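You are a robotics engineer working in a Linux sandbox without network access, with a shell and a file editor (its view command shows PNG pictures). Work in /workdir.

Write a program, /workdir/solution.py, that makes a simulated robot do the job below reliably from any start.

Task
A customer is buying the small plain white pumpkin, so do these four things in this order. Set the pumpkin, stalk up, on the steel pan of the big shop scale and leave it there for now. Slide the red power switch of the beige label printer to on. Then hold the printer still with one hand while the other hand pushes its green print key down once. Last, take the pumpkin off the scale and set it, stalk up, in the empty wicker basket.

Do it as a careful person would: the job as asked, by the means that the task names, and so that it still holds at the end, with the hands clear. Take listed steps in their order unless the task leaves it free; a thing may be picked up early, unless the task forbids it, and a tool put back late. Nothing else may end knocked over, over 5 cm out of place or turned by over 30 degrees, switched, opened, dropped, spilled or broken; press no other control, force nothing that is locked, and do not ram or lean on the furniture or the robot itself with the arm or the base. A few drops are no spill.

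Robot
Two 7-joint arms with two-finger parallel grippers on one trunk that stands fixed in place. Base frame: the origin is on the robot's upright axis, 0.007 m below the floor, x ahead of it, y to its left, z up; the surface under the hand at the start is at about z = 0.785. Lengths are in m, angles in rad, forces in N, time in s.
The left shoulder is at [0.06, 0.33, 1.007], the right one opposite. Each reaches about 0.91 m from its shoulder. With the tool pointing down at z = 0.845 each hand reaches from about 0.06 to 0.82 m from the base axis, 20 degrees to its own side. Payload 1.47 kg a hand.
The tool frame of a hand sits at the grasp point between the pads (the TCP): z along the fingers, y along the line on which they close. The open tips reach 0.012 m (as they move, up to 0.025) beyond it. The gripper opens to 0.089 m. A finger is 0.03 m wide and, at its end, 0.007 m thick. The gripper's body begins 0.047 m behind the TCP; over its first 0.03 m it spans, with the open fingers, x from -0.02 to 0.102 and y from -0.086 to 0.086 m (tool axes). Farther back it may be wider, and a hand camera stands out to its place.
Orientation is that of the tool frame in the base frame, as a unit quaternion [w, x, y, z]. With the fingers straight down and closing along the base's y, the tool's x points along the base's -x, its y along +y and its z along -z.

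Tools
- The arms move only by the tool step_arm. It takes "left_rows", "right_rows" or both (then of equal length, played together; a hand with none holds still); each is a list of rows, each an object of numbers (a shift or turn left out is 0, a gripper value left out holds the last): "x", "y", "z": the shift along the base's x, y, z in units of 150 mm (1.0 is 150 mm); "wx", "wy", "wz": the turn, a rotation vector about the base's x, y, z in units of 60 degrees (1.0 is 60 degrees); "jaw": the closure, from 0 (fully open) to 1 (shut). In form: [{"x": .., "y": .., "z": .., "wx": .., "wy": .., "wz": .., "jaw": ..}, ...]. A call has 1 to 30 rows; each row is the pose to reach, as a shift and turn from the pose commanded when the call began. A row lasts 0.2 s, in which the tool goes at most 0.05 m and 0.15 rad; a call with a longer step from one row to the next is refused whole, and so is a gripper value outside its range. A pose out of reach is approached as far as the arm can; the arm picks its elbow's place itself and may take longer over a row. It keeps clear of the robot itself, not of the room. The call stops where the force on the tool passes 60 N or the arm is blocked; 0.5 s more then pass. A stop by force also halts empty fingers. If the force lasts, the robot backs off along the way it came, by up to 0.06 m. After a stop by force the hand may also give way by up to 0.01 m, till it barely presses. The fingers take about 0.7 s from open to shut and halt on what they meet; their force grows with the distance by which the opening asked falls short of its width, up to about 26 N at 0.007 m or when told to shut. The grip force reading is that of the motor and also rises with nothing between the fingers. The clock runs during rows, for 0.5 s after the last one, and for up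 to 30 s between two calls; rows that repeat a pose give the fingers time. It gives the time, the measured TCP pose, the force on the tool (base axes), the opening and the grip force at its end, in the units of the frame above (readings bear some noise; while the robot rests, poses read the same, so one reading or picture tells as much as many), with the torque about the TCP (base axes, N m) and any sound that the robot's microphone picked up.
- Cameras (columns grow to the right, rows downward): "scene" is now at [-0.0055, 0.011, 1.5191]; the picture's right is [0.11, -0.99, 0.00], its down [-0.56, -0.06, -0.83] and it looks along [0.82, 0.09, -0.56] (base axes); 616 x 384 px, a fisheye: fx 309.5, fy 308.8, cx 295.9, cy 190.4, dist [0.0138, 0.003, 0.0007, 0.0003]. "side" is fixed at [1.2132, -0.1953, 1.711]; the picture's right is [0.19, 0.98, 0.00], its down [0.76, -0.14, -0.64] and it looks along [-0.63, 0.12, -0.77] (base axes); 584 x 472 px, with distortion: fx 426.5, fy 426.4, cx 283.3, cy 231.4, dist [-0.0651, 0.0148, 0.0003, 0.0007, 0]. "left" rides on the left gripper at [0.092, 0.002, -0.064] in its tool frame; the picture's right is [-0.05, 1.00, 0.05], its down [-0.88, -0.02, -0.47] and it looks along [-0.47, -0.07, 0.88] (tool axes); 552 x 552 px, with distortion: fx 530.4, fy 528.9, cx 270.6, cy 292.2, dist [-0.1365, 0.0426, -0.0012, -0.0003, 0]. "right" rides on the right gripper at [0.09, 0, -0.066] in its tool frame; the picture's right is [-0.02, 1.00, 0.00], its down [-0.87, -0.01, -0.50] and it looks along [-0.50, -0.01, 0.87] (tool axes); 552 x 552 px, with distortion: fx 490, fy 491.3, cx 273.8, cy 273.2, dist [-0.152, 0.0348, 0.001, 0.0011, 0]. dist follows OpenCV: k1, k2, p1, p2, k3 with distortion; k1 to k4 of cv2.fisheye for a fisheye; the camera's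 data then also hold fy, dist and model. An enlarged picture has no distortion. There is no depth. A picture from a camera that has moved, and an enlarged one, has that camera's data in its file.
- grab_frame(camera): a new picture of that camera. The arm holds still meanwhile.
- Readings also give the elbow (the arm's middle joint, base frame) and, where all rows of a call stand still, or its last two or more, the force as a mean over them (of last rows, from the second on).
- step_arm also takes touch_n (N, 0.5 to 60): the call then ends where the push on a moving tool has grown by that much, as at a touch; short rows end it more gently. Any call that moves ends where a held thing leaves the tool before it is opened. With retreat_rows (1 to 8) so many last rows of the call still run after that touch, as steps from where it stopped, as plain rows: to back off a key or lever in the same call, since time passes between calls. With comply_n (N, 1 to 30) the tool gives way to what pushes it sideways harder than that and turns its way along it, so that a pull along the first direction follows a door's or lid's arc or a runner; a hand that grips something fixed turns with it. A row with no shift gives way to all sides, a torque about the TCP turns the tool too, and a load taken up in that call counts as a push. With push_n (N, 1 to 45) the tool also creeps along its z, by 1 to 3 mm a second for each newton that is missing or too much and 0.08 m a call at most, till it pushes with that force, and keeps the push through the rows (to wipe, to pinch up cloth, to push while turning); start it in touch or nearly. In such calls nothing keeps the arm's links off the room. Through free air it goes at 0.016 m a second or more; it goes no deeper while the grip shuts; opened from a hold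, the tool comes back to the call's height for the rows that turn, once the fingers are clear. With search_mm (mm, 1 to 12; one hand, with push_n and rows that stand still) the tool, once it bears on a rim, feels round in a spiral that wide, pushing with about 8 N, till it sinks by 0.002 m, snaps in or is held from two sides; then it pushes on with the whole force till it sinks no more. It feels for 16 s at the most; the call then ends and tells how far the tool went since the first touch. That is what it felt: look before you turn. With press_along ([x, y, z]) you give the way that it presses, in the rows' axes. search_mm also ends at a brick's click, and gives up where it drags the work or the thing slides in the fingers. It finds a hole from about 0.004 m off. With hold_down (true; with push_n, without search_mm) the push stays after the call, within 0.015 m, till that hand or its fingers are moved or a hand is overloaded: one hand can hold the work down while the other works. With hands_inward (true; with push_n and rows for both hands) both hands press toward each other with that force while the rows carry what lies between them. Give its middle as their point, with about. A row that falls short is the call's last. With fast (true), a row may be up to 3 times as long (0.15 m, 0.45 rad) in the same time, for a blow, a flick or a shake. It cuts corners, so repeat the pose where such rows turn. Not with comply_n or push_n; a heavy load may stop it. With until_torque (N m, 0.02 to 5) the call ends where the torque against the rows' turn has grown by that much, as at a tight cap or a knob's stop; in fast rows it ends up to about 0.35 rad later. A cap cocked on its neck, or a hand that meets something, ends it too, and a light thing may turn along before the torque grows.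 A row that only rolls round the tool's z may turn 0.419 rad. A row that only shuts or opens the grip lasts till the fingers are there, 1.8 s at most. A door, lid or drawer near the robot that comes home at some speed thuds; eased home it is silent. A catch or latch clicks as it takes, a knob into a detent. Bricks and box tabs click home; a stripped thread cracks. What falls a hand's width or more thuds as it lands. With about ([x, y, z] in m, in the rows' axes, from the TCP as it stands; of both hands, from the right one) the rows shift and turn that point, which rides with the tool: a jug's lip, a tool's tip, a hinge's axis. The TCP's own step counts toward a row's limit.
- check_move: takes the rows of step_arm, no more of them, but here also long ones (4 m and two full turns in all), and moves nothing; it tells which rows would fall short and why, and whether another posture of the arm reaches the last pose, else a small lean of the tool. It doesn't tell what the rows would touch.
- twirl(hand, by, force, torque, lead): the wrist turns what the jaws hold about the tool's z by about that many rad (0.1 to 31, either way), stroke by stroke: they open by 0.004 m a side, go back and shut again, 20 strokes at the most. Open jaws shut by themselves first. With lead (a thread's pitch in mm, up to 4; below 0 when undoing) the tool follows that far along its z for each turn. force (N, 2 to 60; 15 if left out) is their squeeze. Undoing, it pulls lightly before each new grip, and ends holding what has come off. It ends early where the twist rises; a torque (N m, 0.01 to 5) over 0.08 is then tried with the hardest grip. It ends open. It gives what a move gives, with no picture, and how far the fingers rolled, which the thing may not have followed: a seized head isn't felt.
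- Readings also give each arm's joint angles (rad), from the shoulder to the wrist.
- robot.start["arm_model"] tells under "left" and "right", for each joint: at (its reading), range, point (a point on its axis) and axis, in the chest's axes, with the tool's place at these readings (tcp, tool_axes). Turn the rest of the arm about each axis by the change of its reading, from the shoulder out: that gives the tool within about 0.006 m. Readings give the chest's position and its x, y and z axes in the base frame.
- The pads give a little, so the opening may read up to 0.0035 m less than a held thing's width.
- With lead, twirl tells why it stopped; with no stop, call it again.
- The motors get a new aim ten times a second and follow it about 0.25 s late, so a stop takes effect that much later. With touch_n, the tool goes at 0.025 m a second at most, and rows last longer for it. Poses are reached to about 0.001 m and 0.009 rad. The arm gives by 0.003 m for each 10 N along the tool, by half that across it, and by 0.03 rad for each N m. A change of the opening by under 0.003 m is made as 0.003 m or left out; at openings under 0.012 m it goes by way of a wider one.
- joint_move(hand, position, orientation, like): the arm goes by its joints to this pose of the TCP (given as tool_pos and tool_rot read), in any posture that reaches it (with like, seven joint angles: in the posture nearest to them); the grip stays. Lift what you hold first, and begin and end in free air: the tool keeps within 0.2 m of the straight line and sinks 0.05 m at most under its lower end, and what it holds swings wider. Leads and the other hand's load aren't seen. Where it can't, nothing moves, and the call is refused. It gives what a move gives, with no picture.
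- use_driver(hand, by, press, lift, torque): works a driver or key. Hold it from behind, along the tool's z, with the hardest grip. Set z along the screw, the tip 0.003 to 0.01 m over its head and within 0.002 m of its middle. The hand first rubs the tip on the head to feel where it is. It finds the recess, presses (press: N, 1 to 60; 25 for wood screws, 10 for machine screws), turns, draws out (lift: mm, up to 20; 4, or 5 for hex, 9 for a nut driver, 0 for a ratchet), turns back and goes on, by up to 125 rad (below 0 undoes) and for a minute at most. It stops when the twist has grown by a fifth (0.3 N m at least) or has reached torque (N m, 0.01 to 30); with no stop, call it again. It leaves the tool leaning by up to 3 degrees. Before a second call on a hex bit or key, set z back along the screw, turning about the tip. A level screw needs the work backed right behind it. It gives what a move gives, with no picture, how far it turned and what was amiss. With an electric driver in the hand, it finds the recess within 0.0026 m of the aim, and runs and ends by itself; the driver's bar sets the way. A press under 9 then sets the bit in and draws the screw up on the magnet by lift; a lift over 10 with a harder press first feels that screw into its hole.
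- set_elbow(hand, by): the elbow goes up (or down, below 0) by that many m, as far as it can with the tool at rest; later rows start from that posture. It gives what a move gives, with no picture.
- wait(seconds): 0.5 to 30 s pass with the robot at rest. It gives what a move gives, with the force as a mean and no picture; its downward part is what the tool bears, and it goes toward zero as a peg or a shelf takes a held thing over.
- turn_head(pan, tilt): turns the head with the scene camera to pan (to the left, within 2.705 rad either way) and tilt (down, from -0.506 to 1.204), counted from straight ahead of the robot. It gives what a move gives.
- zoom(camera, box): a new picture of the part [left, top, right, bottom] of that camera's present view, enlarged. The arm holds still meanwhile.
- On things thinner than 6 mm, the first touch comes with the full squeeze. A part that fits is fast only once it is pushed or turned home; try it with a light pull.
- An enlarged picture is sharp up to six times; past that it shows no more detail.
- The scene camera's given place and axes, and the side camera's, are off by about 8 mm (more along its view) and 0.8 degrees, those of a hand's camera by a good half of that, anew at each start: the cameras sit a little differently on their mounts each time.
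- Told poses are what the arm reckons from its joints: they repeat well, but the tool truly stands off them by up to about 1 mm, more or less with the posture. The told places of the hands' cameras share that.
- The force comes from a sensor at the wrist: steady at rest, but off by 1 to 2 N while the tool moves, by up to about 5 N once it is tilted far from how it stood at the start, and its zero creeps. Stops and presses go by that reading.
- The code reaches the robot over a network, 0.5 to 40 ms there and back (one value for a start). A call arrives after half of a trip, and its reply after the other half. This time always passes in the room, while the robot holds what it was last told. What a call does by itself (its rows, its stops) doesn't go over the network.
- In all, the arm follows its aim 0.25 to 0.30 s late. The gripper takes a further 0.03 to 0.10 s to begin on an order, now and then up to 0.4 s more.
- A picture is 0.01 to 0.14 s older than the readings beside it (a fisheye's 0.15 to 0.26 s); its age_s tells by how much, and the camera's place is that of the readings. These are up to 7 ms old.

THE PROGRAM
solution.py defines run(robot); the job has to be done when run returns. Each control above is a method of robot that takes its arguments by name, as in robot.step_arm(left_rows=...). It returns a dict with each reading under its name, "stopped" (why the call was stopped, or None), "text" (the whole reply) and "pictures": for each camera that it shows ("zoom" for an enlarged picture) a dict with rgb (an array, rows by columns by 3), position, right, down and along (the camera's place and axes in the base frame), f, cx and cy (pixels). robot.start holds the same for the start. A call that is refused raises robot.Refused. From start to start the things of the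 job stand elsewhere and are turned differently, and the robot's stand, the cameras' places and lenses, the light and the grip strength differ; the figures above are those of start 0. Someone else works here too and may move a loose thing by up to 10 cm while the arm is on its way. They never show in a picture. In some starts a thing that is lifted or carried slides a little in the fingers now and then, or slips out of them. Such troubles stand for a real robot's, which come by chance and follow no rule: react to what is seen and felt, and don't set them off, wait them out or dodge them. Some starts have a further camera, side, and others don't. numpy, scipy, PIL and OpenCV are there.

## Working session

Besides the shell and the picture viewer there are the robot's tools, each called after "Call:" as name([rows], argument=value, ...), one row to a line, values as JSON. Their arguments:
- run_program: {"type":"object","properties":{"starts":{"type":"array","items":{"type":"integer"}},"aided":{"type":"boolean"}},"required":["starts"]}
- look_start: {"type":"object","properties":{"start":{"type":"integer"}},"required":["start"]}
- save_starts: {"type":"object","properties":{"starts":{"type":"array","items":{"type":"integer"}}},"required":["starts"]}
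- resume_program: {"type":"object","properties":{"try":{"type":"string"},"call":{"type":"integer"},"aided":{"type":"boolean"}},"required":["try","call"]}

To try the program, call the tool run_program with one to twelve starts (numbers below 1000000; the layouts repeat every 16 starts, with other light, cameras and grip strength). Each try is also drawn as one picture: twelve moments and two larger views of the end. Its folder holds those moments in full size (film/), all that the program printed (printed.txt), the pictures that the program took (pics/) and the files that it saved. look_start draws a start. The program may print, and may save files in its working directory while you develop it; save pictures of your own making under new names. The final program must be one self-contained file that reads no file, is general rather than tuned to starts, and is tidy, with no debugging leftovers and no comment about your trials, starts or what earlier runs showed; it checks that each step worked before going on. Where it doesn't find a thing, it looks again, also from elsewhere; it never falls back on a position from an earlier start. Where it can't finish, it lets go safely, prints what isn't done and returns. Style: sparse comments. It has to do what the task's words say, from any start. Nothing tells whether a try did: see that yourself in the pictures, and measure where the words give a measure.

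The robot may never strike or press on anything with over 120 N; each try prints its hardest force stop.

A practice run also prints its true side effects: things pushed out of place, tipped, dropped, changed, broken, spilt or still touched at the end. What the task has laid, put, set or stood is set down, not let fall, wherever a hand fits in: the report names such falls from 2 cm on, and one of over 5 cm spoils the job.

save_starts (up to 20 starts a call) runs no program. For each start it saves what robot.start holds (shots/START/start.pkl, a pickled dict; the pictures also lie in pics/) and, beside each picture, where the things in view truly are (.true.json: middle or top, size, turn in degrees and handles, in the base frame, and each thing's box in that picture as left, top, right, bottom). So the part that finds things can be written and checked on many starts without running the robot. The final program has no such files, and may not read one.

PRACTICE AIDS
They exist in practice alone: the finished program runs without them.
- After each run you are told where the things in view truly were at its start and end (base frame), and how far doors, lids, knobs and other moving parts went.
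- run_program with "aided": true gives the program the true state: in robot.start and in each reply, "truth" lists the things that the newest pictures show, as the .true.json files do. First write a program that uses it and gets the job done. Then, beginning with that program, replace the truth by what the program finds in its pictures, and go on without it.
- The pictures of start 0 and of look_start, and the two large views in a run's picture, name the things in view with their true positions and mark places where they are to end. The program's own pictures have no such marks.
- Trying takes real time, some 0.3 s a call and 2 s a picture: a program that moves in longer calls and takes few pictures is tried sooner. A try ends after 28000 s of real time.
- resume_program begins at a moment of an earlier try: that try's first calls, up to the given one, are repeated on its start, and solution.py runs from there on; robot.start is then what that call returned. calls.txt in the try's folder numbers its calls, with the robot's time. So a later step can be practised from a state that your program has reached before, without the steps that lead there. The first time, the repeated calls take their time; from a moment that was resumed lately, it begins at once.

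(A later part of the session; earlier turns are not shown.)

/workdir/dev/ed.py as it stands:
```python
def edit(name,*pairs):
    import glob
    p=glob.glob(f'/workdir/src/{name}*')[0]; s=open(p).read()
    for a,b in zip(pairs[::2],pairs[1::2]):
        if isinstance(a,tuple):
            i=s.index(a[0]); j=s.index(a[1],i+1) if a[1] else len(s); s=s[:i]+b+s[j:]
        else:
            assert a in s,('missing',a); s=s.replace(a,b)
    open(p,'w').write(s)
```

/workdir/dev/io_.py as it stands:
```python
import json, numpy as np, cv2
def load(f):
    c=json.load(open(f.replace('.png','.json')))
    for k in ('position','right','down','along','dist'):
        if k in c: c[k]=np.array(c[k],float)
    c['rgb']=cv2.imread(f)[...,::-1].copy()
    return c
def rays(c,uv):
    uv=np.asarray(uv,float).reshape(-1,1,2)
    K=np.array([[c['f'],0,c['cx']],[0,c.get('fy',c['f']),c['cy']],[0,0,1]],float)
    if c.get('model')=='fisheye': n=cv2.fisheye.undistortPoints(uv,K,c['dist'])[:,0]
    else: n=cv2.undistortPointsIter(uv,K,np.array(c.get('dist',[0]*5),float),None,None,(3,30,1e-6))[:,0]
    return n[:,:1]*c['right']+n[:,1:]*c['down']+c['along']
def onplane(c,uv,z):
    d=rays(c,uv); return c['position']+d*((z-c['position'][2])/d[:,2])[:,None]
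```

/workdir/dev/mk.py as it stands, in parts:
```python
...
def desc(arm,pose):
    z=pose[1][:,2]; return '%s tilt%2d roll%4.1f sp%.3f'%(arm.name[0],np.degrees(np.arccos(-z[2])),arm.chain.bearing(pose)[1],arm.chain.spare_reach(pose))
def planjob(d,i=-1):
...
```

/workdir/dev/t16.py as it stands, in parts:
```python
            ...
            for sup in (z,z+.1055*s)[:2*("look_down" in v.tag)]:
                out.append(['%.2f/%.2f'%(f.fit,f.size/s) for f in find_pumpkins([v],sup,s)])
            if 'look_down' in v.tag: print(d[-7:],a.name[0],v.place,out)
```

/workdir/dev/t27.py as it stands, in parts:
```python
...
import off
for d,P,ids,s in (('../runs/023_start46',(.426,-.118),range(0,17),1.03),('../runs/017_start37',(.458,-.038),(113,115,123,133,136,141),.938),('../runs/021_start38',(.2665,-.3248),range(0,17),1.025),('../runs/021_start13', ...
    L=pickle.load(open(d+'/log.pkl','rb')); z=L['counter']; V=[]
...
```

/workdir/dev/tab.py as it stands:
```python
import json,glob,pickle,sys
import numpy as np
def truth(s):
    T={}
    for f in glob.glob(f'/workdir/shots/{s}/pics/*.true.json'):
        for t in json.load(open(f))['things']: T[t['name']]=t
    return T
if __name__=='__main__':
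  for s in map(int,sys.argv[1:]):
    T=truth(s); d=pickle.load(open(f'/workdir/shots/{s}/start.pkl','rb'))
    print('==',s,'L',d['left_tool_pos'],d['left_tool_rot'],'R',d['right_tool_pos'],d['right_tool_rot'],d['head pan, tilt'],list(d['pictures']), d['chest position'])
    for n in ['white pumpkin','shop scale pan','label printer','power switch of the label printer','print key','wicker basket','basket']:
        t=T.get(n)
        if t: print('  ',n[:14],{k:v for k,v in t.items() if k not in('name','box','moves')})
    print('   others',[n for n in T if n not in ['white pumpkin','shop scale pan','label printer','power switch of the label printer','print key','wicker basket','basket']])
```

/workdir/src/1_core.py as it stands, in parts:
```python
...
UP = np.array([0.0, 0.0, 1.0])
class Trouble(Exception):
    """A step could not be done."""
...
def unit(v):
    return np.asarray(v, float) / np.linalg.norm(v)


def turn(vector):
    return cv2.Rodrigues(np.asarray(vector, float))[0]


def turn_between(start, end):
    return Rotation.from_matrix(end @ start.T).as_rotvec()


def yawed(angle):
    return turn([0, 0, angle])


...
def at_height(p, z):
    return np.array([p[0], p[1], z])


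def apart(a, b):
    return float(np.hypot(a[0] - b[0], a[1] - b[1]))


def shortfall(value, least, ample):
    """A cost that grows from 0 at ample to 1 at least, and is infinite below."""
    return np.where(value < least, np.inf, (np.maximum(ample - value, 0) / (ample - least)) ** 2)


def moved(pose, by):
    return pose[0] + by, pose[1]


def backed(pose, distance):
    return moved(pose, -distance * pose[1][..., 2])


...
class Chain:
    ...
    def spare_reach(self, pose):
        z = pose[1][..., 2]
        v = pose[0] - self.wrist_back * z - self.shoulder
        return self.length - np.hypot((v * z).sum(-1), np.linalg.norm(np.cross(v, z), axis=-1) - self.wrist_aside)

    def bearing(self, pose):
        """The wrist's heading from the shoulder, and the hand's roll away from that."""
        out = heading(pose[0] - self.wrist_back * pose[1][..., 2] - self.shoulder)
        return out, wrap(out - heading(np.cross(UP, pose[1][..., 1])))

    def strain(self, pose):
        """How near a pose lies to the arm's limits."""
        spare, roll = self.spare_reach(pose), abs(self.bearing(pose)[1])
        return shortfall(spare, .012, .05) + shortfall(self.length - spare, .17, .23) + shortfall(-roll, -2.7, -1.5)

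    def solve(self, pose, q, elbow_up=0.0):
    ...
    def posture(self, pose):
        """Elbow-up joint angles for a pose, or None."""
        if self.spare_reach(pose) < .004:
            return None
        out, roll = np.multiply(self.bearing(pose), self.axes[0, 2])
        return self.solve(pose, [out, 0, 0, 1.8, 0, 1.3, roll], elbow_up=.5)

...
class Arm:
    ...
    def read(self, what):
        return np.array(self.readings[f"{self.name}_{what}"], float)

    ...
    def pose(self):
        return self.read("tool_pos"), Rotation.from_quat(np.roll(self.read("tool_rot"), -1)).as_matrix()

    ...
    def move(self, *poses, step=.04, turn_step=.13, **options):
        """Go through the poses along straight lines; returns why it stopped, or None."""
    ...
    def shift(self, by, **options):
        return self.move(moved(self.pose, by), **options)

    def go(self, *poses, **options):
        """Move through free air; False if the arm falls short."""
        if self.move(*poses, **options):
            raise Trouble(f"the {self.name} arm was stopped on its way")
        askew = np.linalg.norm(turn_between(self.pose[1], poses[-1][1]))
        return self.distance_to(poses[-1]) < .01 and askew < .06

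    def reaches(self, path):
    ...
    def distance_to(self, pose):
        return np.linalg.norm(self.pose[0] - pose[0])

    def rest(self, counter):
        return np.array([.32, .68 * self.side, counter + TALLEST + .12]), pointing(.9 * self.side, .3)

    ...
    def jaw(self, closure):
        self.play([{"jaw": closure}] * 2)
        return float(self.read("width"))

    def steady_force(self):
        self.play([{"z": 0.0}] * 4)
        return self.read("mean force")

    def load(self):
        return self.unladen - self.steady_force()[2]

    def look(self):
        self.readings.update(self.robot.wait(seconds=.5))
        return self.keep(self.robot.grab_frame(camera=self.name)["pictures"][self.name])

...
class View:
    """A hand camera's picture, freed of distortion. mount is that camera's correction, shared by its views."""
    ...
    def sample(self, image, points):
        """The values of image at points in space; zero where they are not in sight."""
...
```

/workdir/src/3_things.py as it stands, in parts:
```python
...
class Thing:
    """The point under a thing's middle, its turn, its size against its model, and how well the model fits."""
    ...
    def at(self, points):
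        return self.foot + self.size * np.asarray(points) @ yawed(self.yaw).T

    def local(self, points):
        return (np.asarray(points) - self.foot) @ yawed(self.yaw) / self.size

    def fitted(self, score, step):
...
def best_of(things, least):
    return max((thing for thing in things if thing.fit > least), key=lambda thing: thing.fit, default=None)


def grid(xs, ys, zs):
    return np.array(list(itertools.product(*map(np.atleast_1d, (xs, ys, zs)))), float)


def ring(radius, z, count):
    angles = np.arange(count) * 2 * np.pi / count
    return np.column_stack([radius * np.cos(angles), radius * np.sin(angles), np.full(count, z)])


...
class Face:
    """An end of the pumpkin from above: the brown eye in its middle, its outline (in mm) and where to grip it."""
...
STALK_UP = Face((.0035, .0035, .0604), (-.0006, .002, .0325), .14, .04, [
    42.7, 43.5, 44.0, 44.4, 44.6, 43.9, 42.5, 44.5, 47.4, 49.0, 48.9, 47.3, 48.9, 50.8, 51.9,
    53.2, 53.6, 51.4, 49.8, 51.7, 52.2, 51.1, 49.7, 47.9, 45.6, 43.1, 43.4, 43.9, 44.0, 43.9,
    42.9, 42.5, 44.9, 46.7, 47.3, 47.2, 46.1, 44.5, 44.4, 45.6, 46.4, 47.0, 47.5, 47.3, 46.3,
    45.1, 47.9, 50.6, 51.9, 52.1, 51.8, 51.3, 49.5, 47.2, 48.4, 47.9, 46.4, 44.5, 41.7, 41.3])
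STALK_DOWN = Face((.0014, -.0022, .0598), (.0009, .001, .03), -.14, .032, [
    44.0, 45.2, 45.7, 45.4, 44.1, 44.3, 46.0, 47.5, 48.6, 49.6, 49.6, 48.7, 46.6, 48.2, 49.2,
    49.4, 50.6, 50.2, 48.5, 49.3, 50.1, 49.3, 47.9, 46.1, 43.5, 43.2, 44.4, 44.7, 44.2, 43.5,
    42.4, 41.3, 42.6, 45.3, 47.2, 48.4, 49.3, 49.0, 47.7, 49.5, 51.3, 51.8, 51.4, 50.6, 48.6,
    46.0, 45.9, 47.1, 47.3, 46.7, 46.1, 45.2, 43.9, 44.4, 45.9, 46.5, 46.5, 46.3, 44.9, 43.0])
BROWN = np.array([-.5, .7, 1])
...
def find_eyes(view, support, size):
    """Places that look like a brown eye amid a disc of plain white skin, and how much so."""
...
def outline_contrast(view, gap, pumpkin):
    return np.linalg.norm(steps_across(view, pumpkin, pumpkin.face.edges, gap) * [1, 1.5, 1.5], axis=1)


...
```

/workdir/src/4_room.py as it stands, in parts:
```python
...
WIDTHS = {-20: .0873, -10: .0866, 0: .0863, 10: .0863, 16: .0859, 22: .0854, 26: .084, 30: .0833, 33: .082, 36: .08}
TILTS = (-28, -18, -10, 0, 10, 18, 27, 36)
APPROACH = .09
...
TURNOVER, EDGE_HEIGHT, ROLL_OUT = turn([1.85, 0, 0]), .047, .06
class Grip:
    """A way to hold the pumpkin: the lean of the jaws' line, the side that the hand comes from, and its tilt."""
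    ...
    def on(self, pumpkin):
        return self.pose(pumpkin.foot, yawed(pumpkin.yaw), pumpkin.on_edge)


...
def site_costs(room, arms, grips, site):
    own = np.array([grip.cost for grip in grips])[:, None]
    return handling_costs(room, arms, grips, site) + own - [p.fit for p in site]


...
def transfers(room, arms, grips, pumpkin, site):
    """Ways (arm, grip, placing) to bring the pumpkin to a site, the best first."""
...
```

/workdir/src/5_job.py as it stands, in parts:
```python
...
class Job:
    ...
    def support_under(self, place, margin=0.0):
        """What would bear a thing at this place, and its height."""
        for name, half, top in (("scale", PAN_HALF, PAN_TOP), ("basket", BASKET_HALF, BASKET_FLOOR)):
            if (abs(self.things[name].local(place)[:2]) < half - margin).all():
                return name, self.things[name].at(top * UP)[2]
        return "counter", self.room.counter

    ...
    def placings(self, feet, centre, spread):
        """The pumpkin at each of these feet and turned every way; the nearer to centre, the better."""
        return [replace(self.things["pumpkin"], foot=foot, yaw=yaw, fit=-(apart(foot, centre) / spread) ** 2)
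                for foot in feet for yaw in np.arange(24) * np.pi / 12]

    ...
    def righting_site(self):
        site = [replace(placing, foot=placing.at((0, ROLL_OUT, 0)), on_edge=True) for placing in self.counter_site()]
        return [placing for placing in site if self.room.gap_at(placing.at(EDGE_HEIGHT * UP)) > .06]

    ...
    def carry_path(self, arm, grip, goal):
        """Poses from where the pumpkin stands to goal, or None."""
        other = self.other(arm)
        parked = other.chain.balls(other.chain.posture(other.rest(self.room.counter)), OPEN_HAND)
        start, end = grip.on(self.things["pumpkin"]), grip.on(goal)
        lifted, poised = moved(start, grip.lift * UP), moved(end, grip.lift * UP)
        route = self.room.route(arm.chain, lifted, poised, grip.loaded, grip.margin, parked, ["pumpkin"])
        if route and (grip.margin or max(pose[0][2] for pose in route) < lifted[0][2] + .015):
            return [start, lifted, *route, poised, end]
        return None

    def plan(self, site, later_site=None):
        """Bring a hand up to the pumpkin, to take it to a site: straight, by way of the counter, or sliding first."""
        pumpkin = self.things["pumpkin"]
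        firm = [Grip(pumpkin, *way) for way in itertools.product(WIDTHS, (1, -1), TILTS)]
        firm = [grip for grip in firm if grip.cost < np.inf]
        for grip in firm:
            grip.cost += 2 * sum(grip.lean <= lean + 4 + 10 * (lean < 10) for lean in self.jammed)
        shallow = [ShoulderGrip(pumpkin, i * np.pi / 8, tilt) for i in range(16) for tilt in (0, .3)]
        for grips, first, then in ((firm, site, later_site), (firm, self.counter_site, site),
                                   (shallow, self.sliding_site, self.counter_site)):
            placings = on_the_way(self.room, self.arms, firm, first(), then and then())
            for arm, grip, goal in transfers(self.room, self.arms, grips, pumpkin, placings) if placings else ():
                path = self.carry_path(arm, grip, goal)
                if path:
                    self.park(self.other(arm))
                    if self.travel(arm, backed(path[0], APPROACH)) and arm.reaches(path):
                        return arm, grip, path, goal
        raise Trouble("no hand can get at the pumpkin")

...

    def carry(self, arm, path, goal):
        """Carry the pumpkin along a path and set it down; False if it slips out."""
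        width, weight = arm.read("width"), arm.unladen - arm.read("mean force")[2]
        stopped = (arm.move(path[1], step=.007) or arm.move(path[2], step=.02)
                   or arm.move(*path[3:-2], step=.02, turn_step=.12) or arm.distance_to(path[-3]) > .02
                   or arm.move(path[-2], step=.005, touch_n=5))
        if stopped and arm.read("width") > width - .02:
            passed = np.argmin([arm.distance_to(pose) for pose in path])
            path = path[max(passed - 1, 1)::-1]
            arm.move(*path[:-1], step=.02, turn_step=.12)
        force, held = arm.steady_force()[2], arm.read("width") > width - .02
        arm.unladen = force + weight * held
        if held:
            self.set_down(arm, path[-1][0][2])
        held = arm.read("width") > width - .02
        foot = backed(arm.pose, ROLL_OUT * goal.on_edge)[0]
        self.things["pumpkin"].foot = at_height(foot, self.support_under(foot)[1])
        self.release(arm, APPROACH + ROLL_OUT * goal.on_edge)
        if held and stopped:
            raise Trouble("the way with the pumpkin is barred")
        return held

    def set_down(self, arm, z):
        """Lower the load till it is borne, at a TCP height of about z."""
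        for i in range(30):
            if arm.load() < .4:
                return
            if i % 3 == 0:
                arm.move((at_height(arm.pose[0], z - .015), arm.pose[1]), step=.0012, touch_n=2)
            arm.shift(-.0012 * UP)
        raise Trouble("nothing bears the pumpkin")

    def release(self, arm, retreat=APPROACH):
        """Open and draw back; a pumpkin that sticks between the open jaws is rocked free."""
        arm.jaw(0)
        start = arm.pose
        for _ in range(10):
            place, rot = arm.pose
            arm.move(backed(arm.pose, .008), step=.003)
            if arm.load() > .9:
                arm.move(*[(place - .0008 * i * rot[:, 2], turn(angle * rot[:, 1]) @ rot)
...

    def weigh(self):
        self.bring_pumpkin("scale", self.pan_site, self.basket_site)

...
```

```bash
cd /workdir && python3 - <<'E'
import pickle,cv2,numpy as np
ims=[]
for d,idx in (('027_start12',(18,22,28)),('027_start2',(57,59,61)),('027_start4',(-2,)),('027_start11',(-2,))):
    L=pickle.load(open(f'runs/{d}/log.pkl','rb'))['looks']
    for i in idx:
        im=np.uint8(L[i][1]['rgb'])[100:460,96:456,::-1].copy(); cv2.putText(im,f'{d[9:]} #{i}',(3,14),0,.5,(0,0,255)); ims.append(im)
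cv2.imwrite('dev/m.png',np.vstack([np.hstack(ims[:4]),np.hstack(ims[4:])]))
E
cat dev/off.py; cat dev/t28.py
```

```text
import sys,glob,pickle,time,os,re
sys.path.insert(0,'/workdir/dev')
from io_ import load
from tab import truth
exec(''.join(open(f).read() for f in sorted(glob.glob('/workdir/src/*.py'))))
np.set_printoptions(suppress=True,precision=4,linewidth=200)
def alltruth(s):
    T={}
    for k in (s%16+16,s%16,s): T.update(truth(k))
    return T
def offline(d):
    "arms with all views of a run (fingers taken as open unless a log says otherwise)"
    s=int(d.rstrip('/').split('start')[-1])
    if os.path.exists(d+'/log.pkl'):
        L=pickle.load(open(d+'/log.pkl','rb')); rd=L['start']
    else:
        L=None; rd=pickle.load(open(f'/workdir/shots/{s}/start.pkl','rb'))
    arms=[Arm(None,n,dict(rd)) for n in ('right','left')]
    for a in arms:
        if L:
            for n,pic,r in L['looks']:
                if n==a.name: a.readings.update(r); a.keep(pic).tag=r.get('tag')
            continue
        C=a.pose[1].T@a.views[0].told_axes
        for f in sorted(glob.glob(f'{d}/pics/*_{a.name}.png'))[1:]:
            c=load(f); A=np.column_stack([c[k] for k in ('right','down','along')]); R=A@C.T
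            a.readings[a.name+'_tool_pos']=c['position']-R@a.lens_place
            a.readings[a.name+'_tool_rot']=np.roll(Rotation.from_matrix(R).as_quat(),1)
            a.keep(c)
    return arms,alltruth(s)
def colour(h,top=.28):
    im=cv2.applyColorMap(np.uint8(np.clip(np.nan_to_num(h)/top*255,0,255)),cv2.COLORMAP_TURBO); im[np.isnan(h)]=128; return im

SURVEYS=sorted(glob.glob('/workdir/runs/00[89]_start*'),key=lambda d:int(d.split('start')[-1])%16)
def cached(d):
    "arms (calibrated), truth, counter z, relief"
    arms,T=offline(d); f=d+'/cache.pkl'
    if not os.path.exists(f):
        keep=[a.views for a in arms]
        for a in arms: a.views=a.views[:7]
        z=calibrate(arms); R=Relief([v for a in arms for v in a.views[1:]],z,(.1,-.84),(1.04,.84)); matches.cache_clear()
        D=dict(R.__dict__); D['agreement']=np.float16(D['agreement']); D.pop('views',None)
        pickle.dump((z,[a.mount for a in arms],D),open(f,'wb'))
        for a,k in zip(arms,keep): a.views=k
    z,M,D=pickle.load(open(f,'rb'))
    for a,m in zip(arms,M): a.mount[:]=m
    R=Relief.__new__(Relief); R.__dict__.update(D); R.agreement=np.float32(R.agreement); R.views=[v for a in arms for v in a.views[1:7]]
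    return arms,T,z,R
"regression: all close looks of the pumpkin in traced runs"
from off import *
import off
from multiprocessing import Pool
def one(d):
    L=pickle.load(open(d+'/log.pkl','rb')); o=d.split('/')[-1]
    if 'counter' not in L: return o
    z=L['counter']; seen=[l for l in open(d+'/trace.txt') if l.startswith('SEE')]
    looks=[(n,p) for n,p,r in L['looks'] if r['tag']=='search/look_down']
    first=[View(p,L['mounts'][n=='left']) for n,p,r in L['looks'][:18] if 'survey' in r['tag']]; k=0
    for l,(n,p) in zip(seen,looks):
        if 'pumpkin [' not in l: continue
        foot=np.array(re.search(r'\[([^\]]*)\]',l)[1].split(),float); s=float(re.search(r'size (\S+)',l)[1]); v=View(p,L['mounts'][n=='left'])
        if not k:
            f=best_of((f for h in (0,PAN_TOP*s) for f in find_pumpkins(first,z+h,s)),0); o+=' survey %s%s %.2f |'%('*' if apart(f.foot,foot)<.01 else 'WRONG','U' if f.face is STALK_UP else 'D',f.fit)
        k+=1
        if k>5: break
        e,lk=find_eyes(v,foot[2],s); near=np.linalg.norm(e[:,:2]-foot[:2],axis=1)<.015; f=best_of(find_pumpkins([v],foot[2],s),0)
        o+=' h%.2f lk %.1f/%.1f %s;'%(foot[2]-z,(lk*near).max(),(lk*~near).max(),f and '%s%.2f'%('U' if f.face is STALK_UP else 'D',f.fit))
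    return o
for o in Pool(2).imap(one,sorted(os.path.dirname(f) for f in glob.glob('../runs/01[679]*/trace.txt')+glob.glob('../runs/021*/trace.txt'))): print(o)
```

View /workdir/dev/m.png

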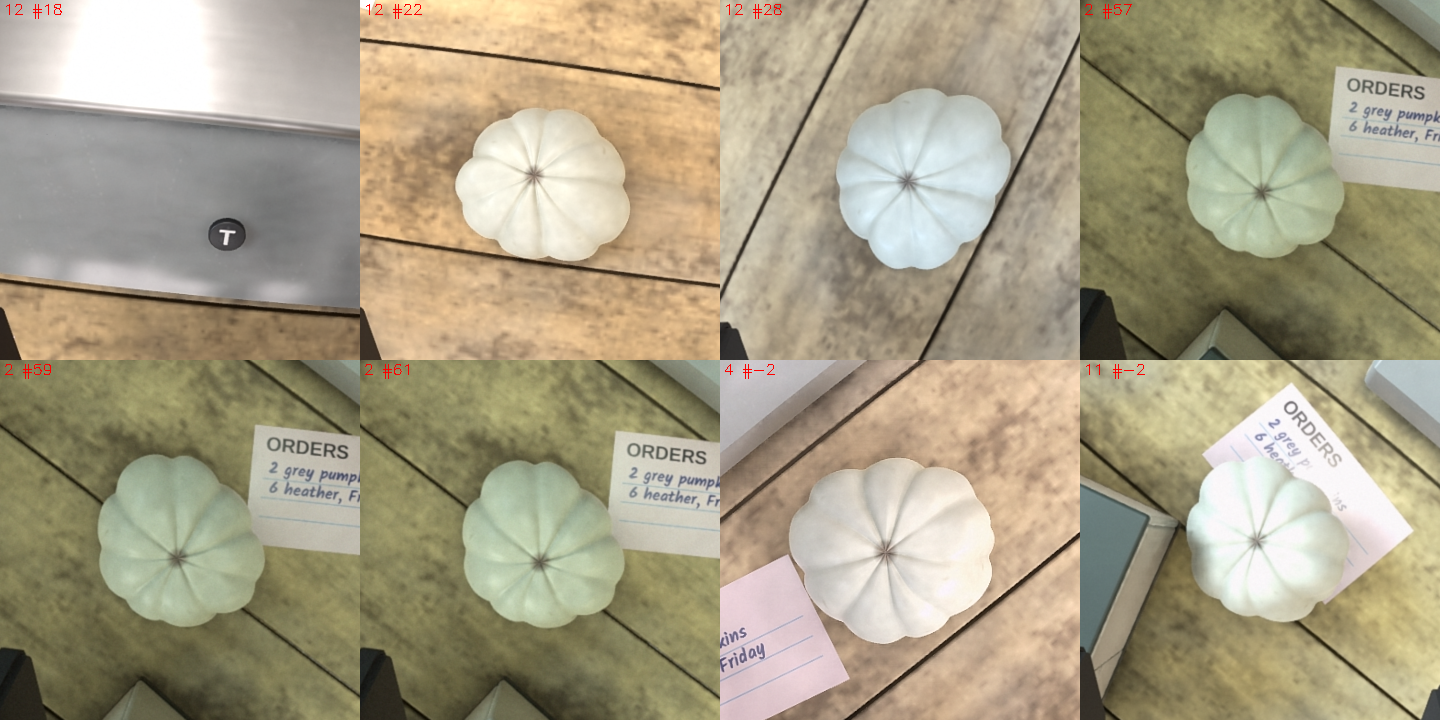

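```bash
cd /workdir/dev && cat > t31.py <<'E'
from off import *
import off
from multiprocessing import Pool
def fit2(view,eye,size):
    def score(gap, thing):
        return np.tanh(outline_contrast(view, gap, thing) / .25).mean()
    out=[]
    for face in (STALK_UP, STALK_DOWN):
        shifts=np.vstack([np.zeros(3),ring(.0035,0,6),ring(.007,0,12)])
        turns=[[Thing(eye+sh-size*yawed(yaw)@face.eye,yaw,size,face=face) for sh in shifts] for yaw in np.arange(0,6.28,.09)]
        turns=[max(ts,key=partial(score,.0022)) for ts in turns]
        scores = np.array([score(.0022, thing) for thing in turns])
        peaks = scores * (scores == ndimage.maximum_filter1d(scores, 5, mode="wrap"))
        fs=[]
        for i in np.argsort(-peaks)[:6]:
            rough=turns[i].fitted(partial(score, .0018), .0012)
            fine = rough.fitted(partial(score, .0009), .0005)
            on, *of = (outline_contrast(view, .0009, replace(fine, size=fine.size * k)) for k in (1, .94, 1.06))
            fs.append((rough.fit,replace(fine, fit=np.mean(on > sum(of)))))
        out.append(sorted(fs,key=lambda f:-f[0]))
    return out
def one(a):
    d,i,s,h=a
    L=pickle.load(open(f'../runs/{d}/log.pkl','rb')); z=L['counter']+h; n,p,r=L['looks'][i]; v=View(p,L['mounts'][n=='left'])
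    e,lk=find_eyes(v,z,s); e=e[np.argmax(lk)]; t=time.time()
    U,D=fit2(v,e,s); b=max(U+D,key=lambda f:f[1].fit)[1]
    return f'{d} #{i} lk {lk.max():.1f} obl {apart(v.place,e):.2f} U '+' '.join('%.2f/%.2f'%(r,f.fit) for r,f in U[:2])+' D '+' '.join('%.2f/%.2f'%(r,f.fit) for r,f in D[:3])+f' s {b.size:.3f} off {np.round(1000*(b.local(e)-b.face.eye)[:2],1)} {time.time()-t:.1f}s'
A=[('027_start12',22,.94,0),('027_start12',28,.94,0),('027_start12',19,.94,0),('027_start12',27,.94,0),('027_start2',57,.965,0),('027_start2',59,.965,0),('027_start2',56,.965,0),('027_start4',-2,.925,0),('027_start11',-2,.975,0),('027_start3',-2,.945,0),('026_start46',-4,1.03,0)]
for d,s in (('027_start12',.94),('027_start2',.965),('027_start4',.925),('027_start11',.975),('027_start3',.95),('021_start38',1.025)): A.append((d,16,s,0))
L=pickle.load(open('../runs/026_start46/log.pkl','rb'))['looks']
A+=[('026_start46',i,1.03,0) for i,(n,p,r) in enumerate(L[:60]) if 'search' in r['tag'] and p['position'][2]<1.09][:8]
for o in Pool(2).imap(one,A): print(o)
E
python3 t31.py
```

```text
027_start12 #22 lk 12.8 obl 0.01 U 0.80/0.58 0.76/0.67 D 0.93/0.80 0.76/0.55 0.66/0.42 s 0.941 off [4.2 8. ] 0.4s
027_start12 #28 lk 9.8 obl 0.00 U 0.77/0.57 0.69/0.52 D 0.91/0.82 0.74/0.58 0.65/0.38 s 0.937 off [3.7 8.2] 0.4s
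027_start12 #19 lk 4.5 obl 0.20 U 0.47/0.42 0.46/0.28 D 0.46/0.27 0.45/0.32 0.44/0.32 s 0.938 off [-6.7 -3.4] 0.3s
027_start12 #27 lk 3.9 obl 0.13 U 0.37/0.28 0.37/0.20 D 0.37/0.20 0.36/0.22 0.35/0.28 s 0.952 off [-1.2 -6.3] 0.3s
027_start2 #57 lk 10.0 obl 0.01 U 0.77/0.63 0.72/0.57 D 0.91/0.87 0.65/0.52 0.63/0.40 s 0.969 off [3.9 7.5] 0.4s
027_start2 #59 lk 9.5 obl 0.01 U 0.79/0.65 0.71/0.57 D 0.90/0.85 0.65/0.52 0.62/0.52 s 0.970 off [3.9 7.3] 0.4s
027_start2 #56 lk 9.5 obl 0.15 U 0.71/0.50 0.67/0.43 D 0.85/0.80 0.62/0.48 0.62/0.45 s 0.996 off [2. 7.] 0.4s
027_start4 #-2 lk 6.7 obl 0.01 U 0.72/0.52 0.69/0.55 D 0.92/0.98 0.73/0.60 0.66/0.52 s 0.920 off [-0.3 -0.6] 0.4s
027_start11 #-2 lk 5.5 obl 0.01 U 0.69/0.55 0.65/0.60 D 0.78/0.88 0.64/0.45 0.62/0.50 s 0.969 off [-0.  -1.3] 0.4s
027_start3 #-2 lk 6.9 obl 0.01 U 0.76/0.57 0.73/0.45 D 0.97/0.95 0.80/0.55 0.73/0.48 s 0.939 off [-0.5 -0.4] 0.4s
026_start46 #-4 lk 9.7 obl 0.07 U 0.62/0.40 0.62/0.40 D 0.59/0.37 0.57/0.37 0.56/0.50 s 1.051 off [-5.3  4.4] 0.4s
027_start12 #16 lk 22.4 obl 0.01 U 0.97/0.98 0.76/0.57 D 0.77/0.52 0.76/0.57 0.67/0.52 s 0.936 off [0.2 0.1] 0.4s
027_start2 #16 lk 11.0 obl 0.15 U 0.24/0.12 0.22/0.13 D 0.24/0.10 0.24/0.18 0.23/0.13 s 0.963 off [ 0.3 -3. ] 0.4s
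027_start4 #16 lk 13.0 obl 0.01 U 0.93/1.00 0.75/0.58 D 0.71/0.55 0.71/0.58 0.66/0.55 s 0.923 off [-0.1  0.1] 0.4s
027_start11 #16 lk 8.2 obl 0.00 U 0.95/0.98 0.65/0.43 D 0.74/0.60 0.72/0.57 0.69/0.48 s 0.976 off [0.4 0.3] 0.4s
027_start3 #16 lk 14.0 obl 0.01 U 0.97/1.00 0.76/0.67 D 0.80/0.62 0.78/0.58 0.71/0.45 s 0.947 off [-0.2  0.4] 0.5s
021_start38 #16 lk 16.6 obl 0.01 U 0.97/0.98 0.77/0.67 D 0.76/0.65 0.75/0.53 0.67/0.45 s 1.023 off [-0.1  0.3] 0.4s
026_start46 #16 lk 10.3 obl 0.01 U 0.70/0.55 0.68/0.58 D 0.94/0.97 0.70/0.53 0.67/0.47 s 1.027 off [-0.2 -0.7] 0.4s
026_start46 #17 lk 4.6 obl 0.02 U 0.74/0.57 0.70/0.52 D 0.68/0.40 0.65/0.40 0.62/0.40 s 1.053 off [-0.4 -7.9] 0.4s
026_start46 #19 lk 4.7 obl 0.01 U 0.73/0.57 0.68/0.52 D 0.93/0.90 0.63/0.37 0.63/0.38 s 1.035 off [-8.7  6.2] 0.4s
026_start46 #21 lk 4.7 obl 0.02 U 0.72/0.57 0.70/0.55 D 0.93/0.92 0.68/0.53 0.64/0.40 s 1.036 off [-8.8  6.5] 0.5s
026_start46 #23 lk 5.0 obl 0.01 U 0.70/0.53 0.68/0.45 D 0.92/0.90 0.69/0.43 0.65/0.37 s 1.036 off [-8.9  6.5] 0.4s
026_start46 #38 lk 7.1 obl 0.03 U 0.58/0.22 0.58/0.32 D 0.56/0.40 0.56/0.47 0.56/0.23 s 1.031 off [4.9 6.8] 0.4s
026_start46 #57 lk 4.3 obl 0.02 U 0.73/0.55 0.69/0.52 D 0.66/0.43 0.65/0.43 0.62/0.42 s 1.052 off [-0.3 -7.9] 0.5s
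026_start46 #59 lk 4.6 obl 0.01 U 0.70/0.57 0.68/0.48 D 0.67/0.45 0.64/0.37 0.63/0.42 s 1.056 off [-0.7 -8.4] 0.4s
```

```bash
cd /workdir/dev && cat > t32.py <<'E'
from off import *
from scipy.spatial import ConvexHull
U=np.load('hull_local.npy'); D=np.load('hull_down_local.npy'); print(U.shape,D.shape,U.min(0),U.max(0),D.min(0),D.max(0))
U=U[ConvexHull(U).vertices]; D=D[ConvexHull(D).vertices]
dirs=np.array([[np.cos(e)*np.cos(a),np.cos(e)*np.sin(a),np.sin(e)] for e in np.radians(np.arange(-35,36,5)) for a in np.radians(np.arange(0,360,5))])
hD=(D@dirs.T).max(0); F=turn([0,np.pi,0])
def res(x): return ((U-[0,0,.0325])@F.T@turn(x[:3]).T@dirs.T).max(0)*x[6]+dirs@x[3:6]-hD
r=least_squares(res,[0,0,0,0,0,.03,1],loss='soft_l1',f_scale=.0005); print(np.degrees(r.x[:3]),r.x[3:],r.fun.std())
for n,H,sk in(('U',U,.14),('D',D,-.14)):
    print(n,[(l,round(float(np.ptp(H@(yawed(np.interp(l,(10,30),(0,sk)))@turn([0,-np.radians(l),0]))[:,0]))*1000,1)) for l in range(-40,41,10)])
E
python3 t32.py
```

```text
(23749, 3) (21984, 3) [-0.0449 -0.0486  0.    ] [0.0438 0.0524 0.0692] [-0.0435 -0.051   0.0005] [0.0454 0.0508 0.0684]
[ 6.4713 -5.1164  1.8511] [ 0.0003 -0.003   0.0298  0.9924] 0.0007586497055684068
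U [(-40, 85.8), (-30, 88.4), (-20, 89.4), (-10, 89.0), (0, 88.7), (10, 88.4), (20, 86.9), (30, 85.4), (40, 83.7)]
D [(-40, 86.2), (-30, 88.1), (-20, 89.0), (-10, 89.5), (0, 88.9), (10, 88.1), (20, 87.8), (30, 85.6), (40, 84.2)]
```

```bash
cd /workdir/dev && python3 - <<'E'
from ed import edit
edit('3',
'''    face: "Face" = None
    on_edge''','''    face: "Face" = None
    cant: float = 0.0
    on_edge''',
'STALK_DOWN = Face((.0014, -.0022, .0598),','STALK_DOWN = Face((.0046, .0018, .0598),',
('def eye_in_place','def amid_wicker'),'''def has_moved(view, pumpkin):
    """Whether the pumpkin's eye ought to show in a view, and doesn't."""
    shifts, eye = np.linspace(-.005, .005, 11), pumpkin.at(pumpkin.face.eye)
    probes = eye + grid(shifts, shifts, 0)[:, None] + np.vstack([ring(.002, 0, 6), ring(.01, 0, 12)])
    brown = view.sample(view.tones, probes) @ BROWN
    contrast = brown[:, :6].mean(1) - np.percentile(brown[:, 6:], 80, axis=1)
    return pumpkin.face is STALK_UP and not pumpkin.cant and unit(view.place - eye)[2] > .52 and contrast.max() < .3


''',
('    found = []\n    for face in (STALK_UP','def find_pumpkins'),'''    found, wobble = [], np.vstack([np.zeros(3), ring(.005, 0, 6), ring(.011, 0, 12)])
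    for face in (STALK_UP, STALK_DOWN):
        turns = [max((Thing(foot, yaw, size, face=face) for foot in Thing(eye, yaw, size).at(wobble - face.eye)),
                     key=partial(score, .0022)) for yaw in np.arange(0, 6.28, .09)]
        scores = np.array([score(.0022, thing) for thing in turns])
        peaks = scores * (scores == ndimage.maximum_filter1d(scores, 5, mode="wrap"))
        rough = best_of((turns[i].fitted(partial(score, .0018), .0012) for i in np.argsort(-peaks)[:6]), -1)
        fine = rough.fitted(partial(score, .0009), .0005)
        on, *off = (outline_contrast(view, .0009, replace(fine, size=fine.size * k)) for k in (1, .94, 1.06))
        cant = np.degrees((face.eye - fine.local(eye))[0] / .037)
        found.append(replace(fine, fit=np.mean(on > sum(off)), cant=cant * (abs(cant) > 3)))
    return best_of(found, -1)


''')
edit('1',
('    def strain','    def solve'),'''    def strain(self, pose):
        """How near a pose lies to the arm's limits. Fingers that point outward and level bring the wrist low."""
        spare, (out, roll), z = self.spare_reach(pose), self.bearing(pose), pose[1][..., 2]
        outward = z[..., 0] * np.cos(out) + z[..., 1] * np.sin(out) + .6 * z[..., 2]
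        return (shortfall(spare, .012, .05) + shortfall(self.length - spare, .17, .23)
                + shortfall(-abs(roll), -2.7, -1.5) + shortfall(-outward, -.35, -.25))

''')
edit('4',
('WIDTHS = {','TILTS'),'''WIDTHS = {-40: .0836, -30: .0862, -20: .0873, -10: .0866, 0: .0863, 10: .0863,
          16: .0859, 22: .0854, 26: .084, 30: .0833, 33: .082, 36: .08}
''',
'''        size, self.lean = pumpkin.size, lean
        axes = yawed(np.interp(lean, (10, 30), (0, pumpkin.face.skew))) @''','''        size, self.lean = pumpkin.size, lean - pumpkin.cant
        axes = yawed(np.interp(self.lean, (10, 30), (0, pumpkin.face.skew))) @''',
'self.width = size * WIDTHS[lean]','self.width = size * np.interp(self.lean, *zip(*WIDTHS.items()))',
'(max(lean - 27, 0) / 3)','(max(abs(lean) - 27, 0) / 3)')
edit('5',
'and eye_in_place(arm.look(), pumpkin):','and not has_moved(arm.look(), pumpkin):',
'''        feet = {tuple(foot) for spot in (middle, here) for foot in sorted(self.room.bare, key=partial(apart, spot))[:12]}
        return self.placings(np.array(sorted(feet)), here, .4)''','''        feet = [foot for spot in (middle, here) for foot in sorted(self.room.bare, key=partial(apart, spot))[:12]]
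        return self.placings(np.unique(feet, axis=0), here, .4)''')
E
cat > t33.py <<'E'
from mk import *
for d,i in (('027_start12',-1),('027_start2',-1),('027_start3',-1),('027_start4',-1),('027_start11',-1),('026_start46',0)):
    J=planjob('../runs/'+d,i); P=J.things['pumpkin']
    for cant in (0,5,20):
        P.cant=cant
        firm=[Grip(P,*w) for w in itertools.product(WIDTHS,(1,-1),TILTS)]; firm=[g for g in firm if g.cost<np.inf]
        site=J.righting_site(); t=time.time(); o=''
        sc=site_costs(J.room,J.arms,firm,site)
        for k,(arm,g,goal) in enumerate(transfers(J.room,J.arms,firm,P,site)):
            e=g.on(goal); q=arm.chain.posture(e); path=J.carry_path(arm,g,goal)
            if path: o=(k,desc(arm,g.on(P)),desc(arm,e),g.lean,e[0],None if q is None else (q.round(2))); break
        print(d,cant,'%.3f'%P.size,P.foot[:2],len(J.room.bare),len(site),np.isfinite(sc).sum(),'%.1f'%sc.min(),o,'%.1fs'%(time.time()-t))
E
python3 t33.py
```

```text
027_start12 0 0.951 [ 0.4417 -0.2083] 33 366 1568 2.0 (0, 'r tilt33 roll-1.1 sp0.204', 'r tilt77 roll 1.2 sp0.391', -20, array([ 0.4609, -0.3591,  0.7516]), None) 1.6s
027_start12 5 0.951 [ 0.4417 -0.2083] 33 366 1479 2.0 (0, 'r tilt33 roll-1.1 sp0.204', 'r tilt77 roll 1.2 sp0.391', -25, array([ 0.4609, -0.3591,  0.7516]), None) 1.5s
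027_start12 20 0.951 [ 0.4417 -0.2083] 33 366 1268 2.0 (0, 'r tilt33 roll-1.1 sp0.204', 'r tilt77 roll 1.2 sp0.391', -40, array([ 0.4609, -0.3591,  0.7516]), None) 1.5s
027_start2 0 0.949 [ 0.4506 -0.0727] 48 303 827 2.7 (0, 'r tilt31 roll 1.4 sp0.185', 'r tilt76 roll-1.9 sp0.405', 16, array([ 0.3536, -0.3057,  0.7652]), None) 1.4s
027_start2 5 0.949 [ 0.4506 -0.0727] 48 303 765 2.7 (0, 'r tilt31 roll 1.4 sp0.181', 'r tilt77 roll-1.9 sp0.407', 11, array([ 0.3538, -0.3057,  0.7652]), None) 1.5s
027_start2 20 0.949 [ 0.4506 -0.0727] 48 303 622 2.7 (0, 'r tilt31 roll 1.4 sp0.180', 'r tilt77 roll-1.9 sp0.407', -4, array([ 0.3538, -0.3058,  0.7652]), None) 1.4s
027_start3 0 0.941 [0.7703 0.12  ] 56 288 446 3.6 (0, 'l tilt31 roll-1.7 sp0.057', 'l tilt76 roll-1.2 sp0.066', 16, array([0.7988, 0.2644, 0.7555]), array([ 0.35,  1.19, -0.01,  1.21, -1.71,  1.12,  2.27])) 1.2s
027_start3 5 0.941 [0.7703 0.12  ] 56 288 416 3.6 (1, 'l tilt37 roll-1.7 sp0.087', 'l tilt74 roll-1.1 sp0.079', 21, array([0.7915, 0.2123, 0.7538]), array([ 0.4 ,  1.14, -0.01,  1.3 , -1.78,  1.04,  2.23])) 1.4s
027_start3 20 0.941 [0.7703 0.12  ] 56 288 317 3.6 (1, 'l tilt29 roll-1.7 sp0.041', 'l tilt77 roll-1.1 sp0.064', -10, array([0.8147, 0.2101, 0.7568]), array([ 0.38,  1.2 , -0.01,  1.2 , -1.85,  1.03,  2.37])) 1.4s
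027_start4 0 0.922 [ 0.5302 -0.0688] 20 275 1749 2.0 (0, 'l tilt29 roll 1.2 sp0.112', 'l tilt77 roll-1.3 sp0.139', -10, array([ 0.5423, -0.1197,  0.7547]), array([ 1.07,  0.98, -0.01,  1.63, -1.76,  1.2 ,  2.66])) 1.5s
027_start4 5 0.922 [ 0.5302 -0.0688] 20 275 1642 2.0 (0, 'l tilt29 roll 1.2 sp0.112', 'l tilt77 roll-1.3 sp0.139', -15, array([ 0.5423, -0.1197,  0.7547]), array([ 1.07,  0.98, -0.01,  1.63, -1.76,  1.2 ,  2.66])) 1.5s
027_start4 20 0.922 [ 0.5302 -0.0688] 20 275 1396 2.0 (0, 'l tilt29 roll 1.2 sp0.112', 'l tilt77 roll-1.3 sp0.139', -30, array([ 0.5423, -0.1197,  0.7547]), array([ 1.07,  0.98, -0.01,  1.63, -1.76,  1.2 ,  2.66])) 1.4s
027_start11 0 0.971 [ 0.5331 -0.0815] 60 234 632 2.0 (0, 'r tilt29 roll 1.9 sp0.264', 'r tilt77 roll-1.2 sp0.356', -10, array([ 0.4668, -0.1135,  0.7885]), None) 1.4s
027_start11 5 0.971 [ 0.5331 -0.0815] 60 234 581 2.0 (0, 'r tilt29 roll 1.9 sp0.264', 'r tilt77 roll-1.2 sp0.356', -15, array([ 0.4668, -0.1135,  0.7885]), None) 1.5s
027_start11 20 0.971 [ 0.5331 -0.0815] 60 234 477 2.0 (0, 'r tilt29 roll 1.9 sp0.264', 'r tilt77 roll-1.2 sp0.356', -30, array([ 0.4668, -0.1135,  0.7885]), None) 1.3s
026_start46 0 1.029 [ 0.4241 -0.1149] 46 274 294 3.2 (0, 'r tilt40 roll-1.0 sp0.128', 'r tilt76 roll 2.0 sp0.267', -30, array([ 0.4522, -0.4034,  0.8289]), array([ 0.39,  0.52, -0.01,  2.19, -1.08,  1.52,  2.61])) 1.4s
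026_start46 5 1.029 [ 0.4241 -0.1149] 46 274 278 5.7 (0, 'r tilt40 roll-1.0 sp0.128', 'r tilt76 roll 2.0 sp0.267', -35, array([ 0.4522, -0.4034,  0.8289]), array([ 0.39,  0.52, -0.01,  2.19, -1.08,  1.52,  2.61])) 1.2s
026_start46 20 1.029 [ 0.4241 -0.1149] 46 274 201 2.8 (0, 'l tilt33 roll-2.3 sp0.185', 'l tilt77 roll 1.2 sp0.063', -40, array([ 0.3927, -0.3538,  0.8308]), array([ 0.86,  1.08,  0.01,  1.2 ,  1.65,  1.12, -2.16])) 1.3s
```

```bash
cd /workdir/dev && cat > t30.py <<'E'
from mk import *
J=planjob('../runs/027_start12',-1)
P=J.things['pumpkin']
firm=[Grip(P,*w) for w in itertools.product(WIDTHS,(1,-1),TILTS)]; firm=[g for g in firm if g.cost<np.inf]
arm,g,goal=next(transfers(J.room,J.arms,firm,P,J.righting_site()))
path=J.carry_path(arm,g,goal)
L=pickle.load(open('../runs/027_start12/log.pkl','rb'))['looks']; q=np.array(L[-1][2]['right_joint angles']); print(q)
for p in path[::2]:
    a=arm.chain.posture(p); q2=arm.chain.solve(p,q); q=q if q2 is None else q2
    print(desc(arm,p),a if a is None else a.round(2),q2 if q2 is None else q2.round(2))
E
python3 t30.py; sed -n '1,3p' ../runs/027_start12/calls.txt | cut -c1-200; grep -n " 34[0-9]\.[0-9]" ../runs/027_start12/calls.txt | cut -c1-150 | head
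```

```text
[-0.031  0.593  0.616  1.88  -0.593  1.395 -0.824]
r tilt33 roll-1.1 sp0.204 [ 0.47  0.53 -0.01  2.02 -0.35  1.12 -1.01] [-0.07  0.63  0.58  2.   -0.66  1.26 -0.79]
r tilt33 roll-1.1 sp0.204 [ 0.48  0.43 -0.01  2.03 -0.33  1.21 -1.05] [-0.1   0.52  0.62  2.   -0.59  1.33 -0.85]
r tilt27 roll-1.1 sp0.213 [ 0.38  0.38 -0.01  2.07 -0.21  1.14 -1.05] [-0.22  0.47  0.63  2.05 -0.47  1.22 -0.85]
r tilt21 roll-1.1 sp0.229 [ 0.29  0.33 -0.    2.14 -0.08  1.04 -1.07] [-0.33  0.41  0.65  2.13 -0.33  1.09 -0.87]
r tilt16 roll-1.0 sp0.252 [ 0.2   0.27  0.    2.23  0.06  0.93 -1.08] [-0.45  0.34  0.66  2.23 -0.19  0.95 -0.89]
r tilt13 roll-1.0 sp0.279 [ 0.13  0.2   0.01  2.34  0.21  0.8  -1.12] [-0.56  0.26  0.69  2.34 -0.02  0.79 -0.94]
r tilt14 roll-0.9 sp0.312 [ 0.08  0.13  0.01  2.45  0.4   0.67 -1.17] [-0.67  0.18  0.74  2.46  0.21  0.63 -1.03]
r tilt18 roll-0.8 sp0.347 [ 0.06  0.08  0.    2.55  0.65  0.52 -1.28] [-0.75  0.11  0.81  2.56  0.51  0.48 -1.18]
r tilt23 roll-0.7 sp0.384 [ 0.09  0.04 -0.01  2.63  1.    0.38 -1.46] [-0.81  0.06  0.89  2.64  0.94  0.34 -1.42]
r tilt29 roll-0.6 sp0.417 [ 0.13  0.03 -0.01  2.66  1.53  0.27 -1.8 ] [-0.83  0.05  0.95  2.66  1.51  0.23 -1.8 ]
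r tilt35 roll-0.4 sp0.443 [ 0.12  0.04 -0.01  2.63  2.17  0.23 -2.32] [-0.82  0.07  0.93  2.62  2.22  0.18 -2.4 ]
r tilt42 roll-0.2 sp0.457 [-0.12  0.29 -0.01  2.95 -0.32 -0.83  0.02] [-0.77  0.04  0.8   2.65  2.8   0.28 -2.89]
r tilt49 roll 0.0 sp0.455 [ 0.04  0.44  0.01  2.96  0.04 -1.12  0.02] None
r tilt56 roll 0.4 sp0.448 [-1.5  -1.98  1.87  2.89 -0.35 -1.36  2.12] None
r tilt63 roll 0.7 sp0.451 [ 0.21  0.14  0.01  2.83 -2.48  0.96  2.97] None
r tilt70 roll 1.0 sp0.440 [ 0.35  0.27  0.01  2.78 -2.19  1.17  2.98] None
r tilt77 roll 1.2 sp0.411 [ 0.46  0.41  0.01  2.68 -1.93  1.33  3.  ] None
r tilt77 roll 1.2 sp0.391 None None
1 1.0 s step_arm
2 2.0 s step_arm
3 6.2 s joint_move
178:178 340.3 s step_arm
179:179 341.0 s step_arm
180:180 342.4 s step_arm
181:181 343.8 s step_arm
182:182 348.6 s step_arm
183:183 349.3 s step_arm
```

```bash
cd /workdir/dev && python3 - <<'E'
from ed import edit
edit('1',
('    def strain','    def solve'),'''    def strain(self, pose):
        """How near a pose lies to the arm's limits. A level hand needs more room, and mustn't point outward."""
        spare, (out, roll), z = self.spare_reach(pose), self.bearing(pose), pose[1][..., 2]
        unfolded = self.length - spare - .3 * (1 + z[..., 2]) ** 2
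        outward = z[..., 0] * np.cos(out) + z[..., 1] * np.sin(out) + .6 * z[..., 2]
        return (shortfall(spare, .012, .05) + shortfall(unfolded, .17, .23)
                + shortfall(-abs(roll), -2.7, -1.5) + shortfall(-outward, -.3, -.1))

''')
edit('5',
('        start, end = grip.on(self.things["pumpkin"])','    def plan'),'''        start, end = grip.on(self.things["pumpkin"]), grip.on(goal)
        unturned = [(end[0], grip.on(replace(goal, on_edge=False))[1])] if goal.on_edge else []
        path = [start, moved(start, grip.lift * UP)]
        for pose in [moved(pose, grip.lift * UP) for pose in (*unturned, end)]:
            route = self.room.route(arm.chain, path[-1], pose, grip.loaded, grip.margin, parked, ["pumpkin"])
            if not route or max(place[2] for place, _ in route) > pose[0][2] + grip.climb:
                return None
            path += route
        return None if arm.chain.posture(end) is None else [*path, pose, end]

''',
('    def carry(self','    def weigh'),'''    def carry(self, arm, path, goal):
        """Carry the pumpkin along a path and set it down, or else take it back; False if it slips out."""
        least, weight = arm.read("width") - .02, arm.unladen - arm.read("mean force")[2]

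        def landed(pose):
            force, held = arm.steady_force()[2], arm.read("width") > least
            arm.unladen = force + weight * held
            return not held or self.set_down(arm, pose[0][2])

        stopped = (arm.move(path[1], step=.007) or arm.move(path[2], step=.02)
                   or arm.move(*path[3:-2], step=.02, turn_step=.12) or arm.distance_to(path[-3]) > .02
                   or arm.move(path[-2], step=.005, touch_n=5))
        barred = (stopped and arm.read("width") > least) or not landed(path[-1])
        if barred:
            passed = np.argmin([arm.distance_to(pose) + .1 * arm.angle_to(pose) for pose in path])
            arm.move(*path[max(passed - 1, 1):0:-1], step=.02, turn_step=.12)
            landed(path[0])
        held = arm.read("width") > least
        foot = backed(arm.pose, ROLL_OUT * goal.on_edge)[0]
        self.things["pumpkin"].foot = at_height(foot, self.support_under(foot)[1])
        self.release(arm, APPROACH + ROLL_OUT * goal.on_edge)
        if held and barred:
            raise Trouble("the way with the pumpkin is barred")
        return held

    def set_down(self, arm, z):
        """Lower the load till it is borne, at a TCP height of about z; False if nothing bears it."""
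        for i in range(30):
            if arm.load() < .4:
                return True
            if i % 3 == 0:
                stopped = arm.move((at_height(arm.pose[0], z - .015), arm.pose[1]), step=.0012, touch_n=2)
                if stopped and "blocked" in stopped:
                    break
            arm.shift(-.0012 * UP)
        return False

    def release(self, arm, retreat=APPROACH):
        """Open and draw back; a pumpkin that sticks between the open jaws is rocked free."""
        arm.jaw(0)
        start = arm.pose
        for _ in range(14):
            place, rot = arm.pose
            arm.move(backed(arm.pose, .008), step=.003)
            if arm.load() > .9:
                arm.move(*[(place - .0008 * i * rot[:, 2], turn(angle * rot[:, 1]) @ rot)
                           for i, angle in enumerate((0, .12, -.12, .12, -.12, 0))], step=.003, turn_step=.08)
            elif arm.distance_to(start) > retreat - APPROACH + .014:
                break
        arm.move(backed(start, retreat), step=.007)

''')
edit('1',
'''        askew = np.linalg.norm(turn_between(self.pose[1], poses[-1][1]))
        return self.distance_to(poses[-1]) < .01 and askew < .06
''','''        return self.distance_to(poses[-1]) < .01 and self.angle_to(poses[-1]) < .06
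''',
'''    def rest(self, counter):''','''    def angle_to(self, pose):
        return np.linalg.norm(turn_between(self.pose[1], pose[1]))

    def rest(self, counter):''')
E
sed -i "s/None if q is None else (q.round(2)))/np.abs([arm.chain.posture(p) for p in path[2:]]).max(0)[[4,6]].round(1),np.min([arm.chain.posture(p)[5] for p in path[2:]]).round(1).item())/" t33.py; python3 t33.py | sed 's/array//g'; grep -a DROP ../runs/027_start{2,3,4,11,12}/trace.txt -B1 | grep -a -B1 ', 17[0-9])' | cut -c1-110
```

```text
../runs/027_start3/trace.txt- 681.2 r follow_route<park 1  p [ 0.3203 -0.6797  1.1338] F [ 1.   0.  -0.3] w 0.
../runs/027_start3/trace.txt:DROP [ 0.617  -0.0189  0.1686] ([0.381, 0.391], 0.037, 171)
--
../runs/027_start4/trace.txt- 276.5 r follow_route<park 1  p [ 0.3199 -0.6798  1.1324] F [0.  0.3 0.3] w 0.088
../runs/027_start4/trace.txt:DROP [0.663  0.0305 0.1663] ([0.506, 0.036], 0.029, 173)
--
../runs/027_start11/trace.txt- 914.5 r follow_route<park 1  p [ 0.3203 -0.6799  1.1654] F [-0.2 -0.7  0.4] w 0
../runs/027_start11/trace.txt:DROP [ 0.6881 -0.1344  0.1588] ([0.533, -0.079], 0.031, 170)
--
../runs/027_start12/trace.txt- 171.5 r follow_route<park 1  p [ 0.3202 -0.6805  1.1302] F [ 0.8 -0.8  0. ] w 0
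../runs/027_start12/trace.txt:DROP [ 0.7113 -0.1583  0.1678] ([0.444, -0.209], 0.029, 170)Traceback (most recent call last):
  File "/workdir/dev/t33.py", line 10, in <module>
    e=g.on(goal); q=arm.chain.posture(e); path=J.carry_path(arm,g,goal)
                                               ~~~~~~~~~~~~^^^^^^^^^^^^
  File "<string>", line 1167, in carry_path
AttributeError: 'Grip' object has no attribute 'climb'
```

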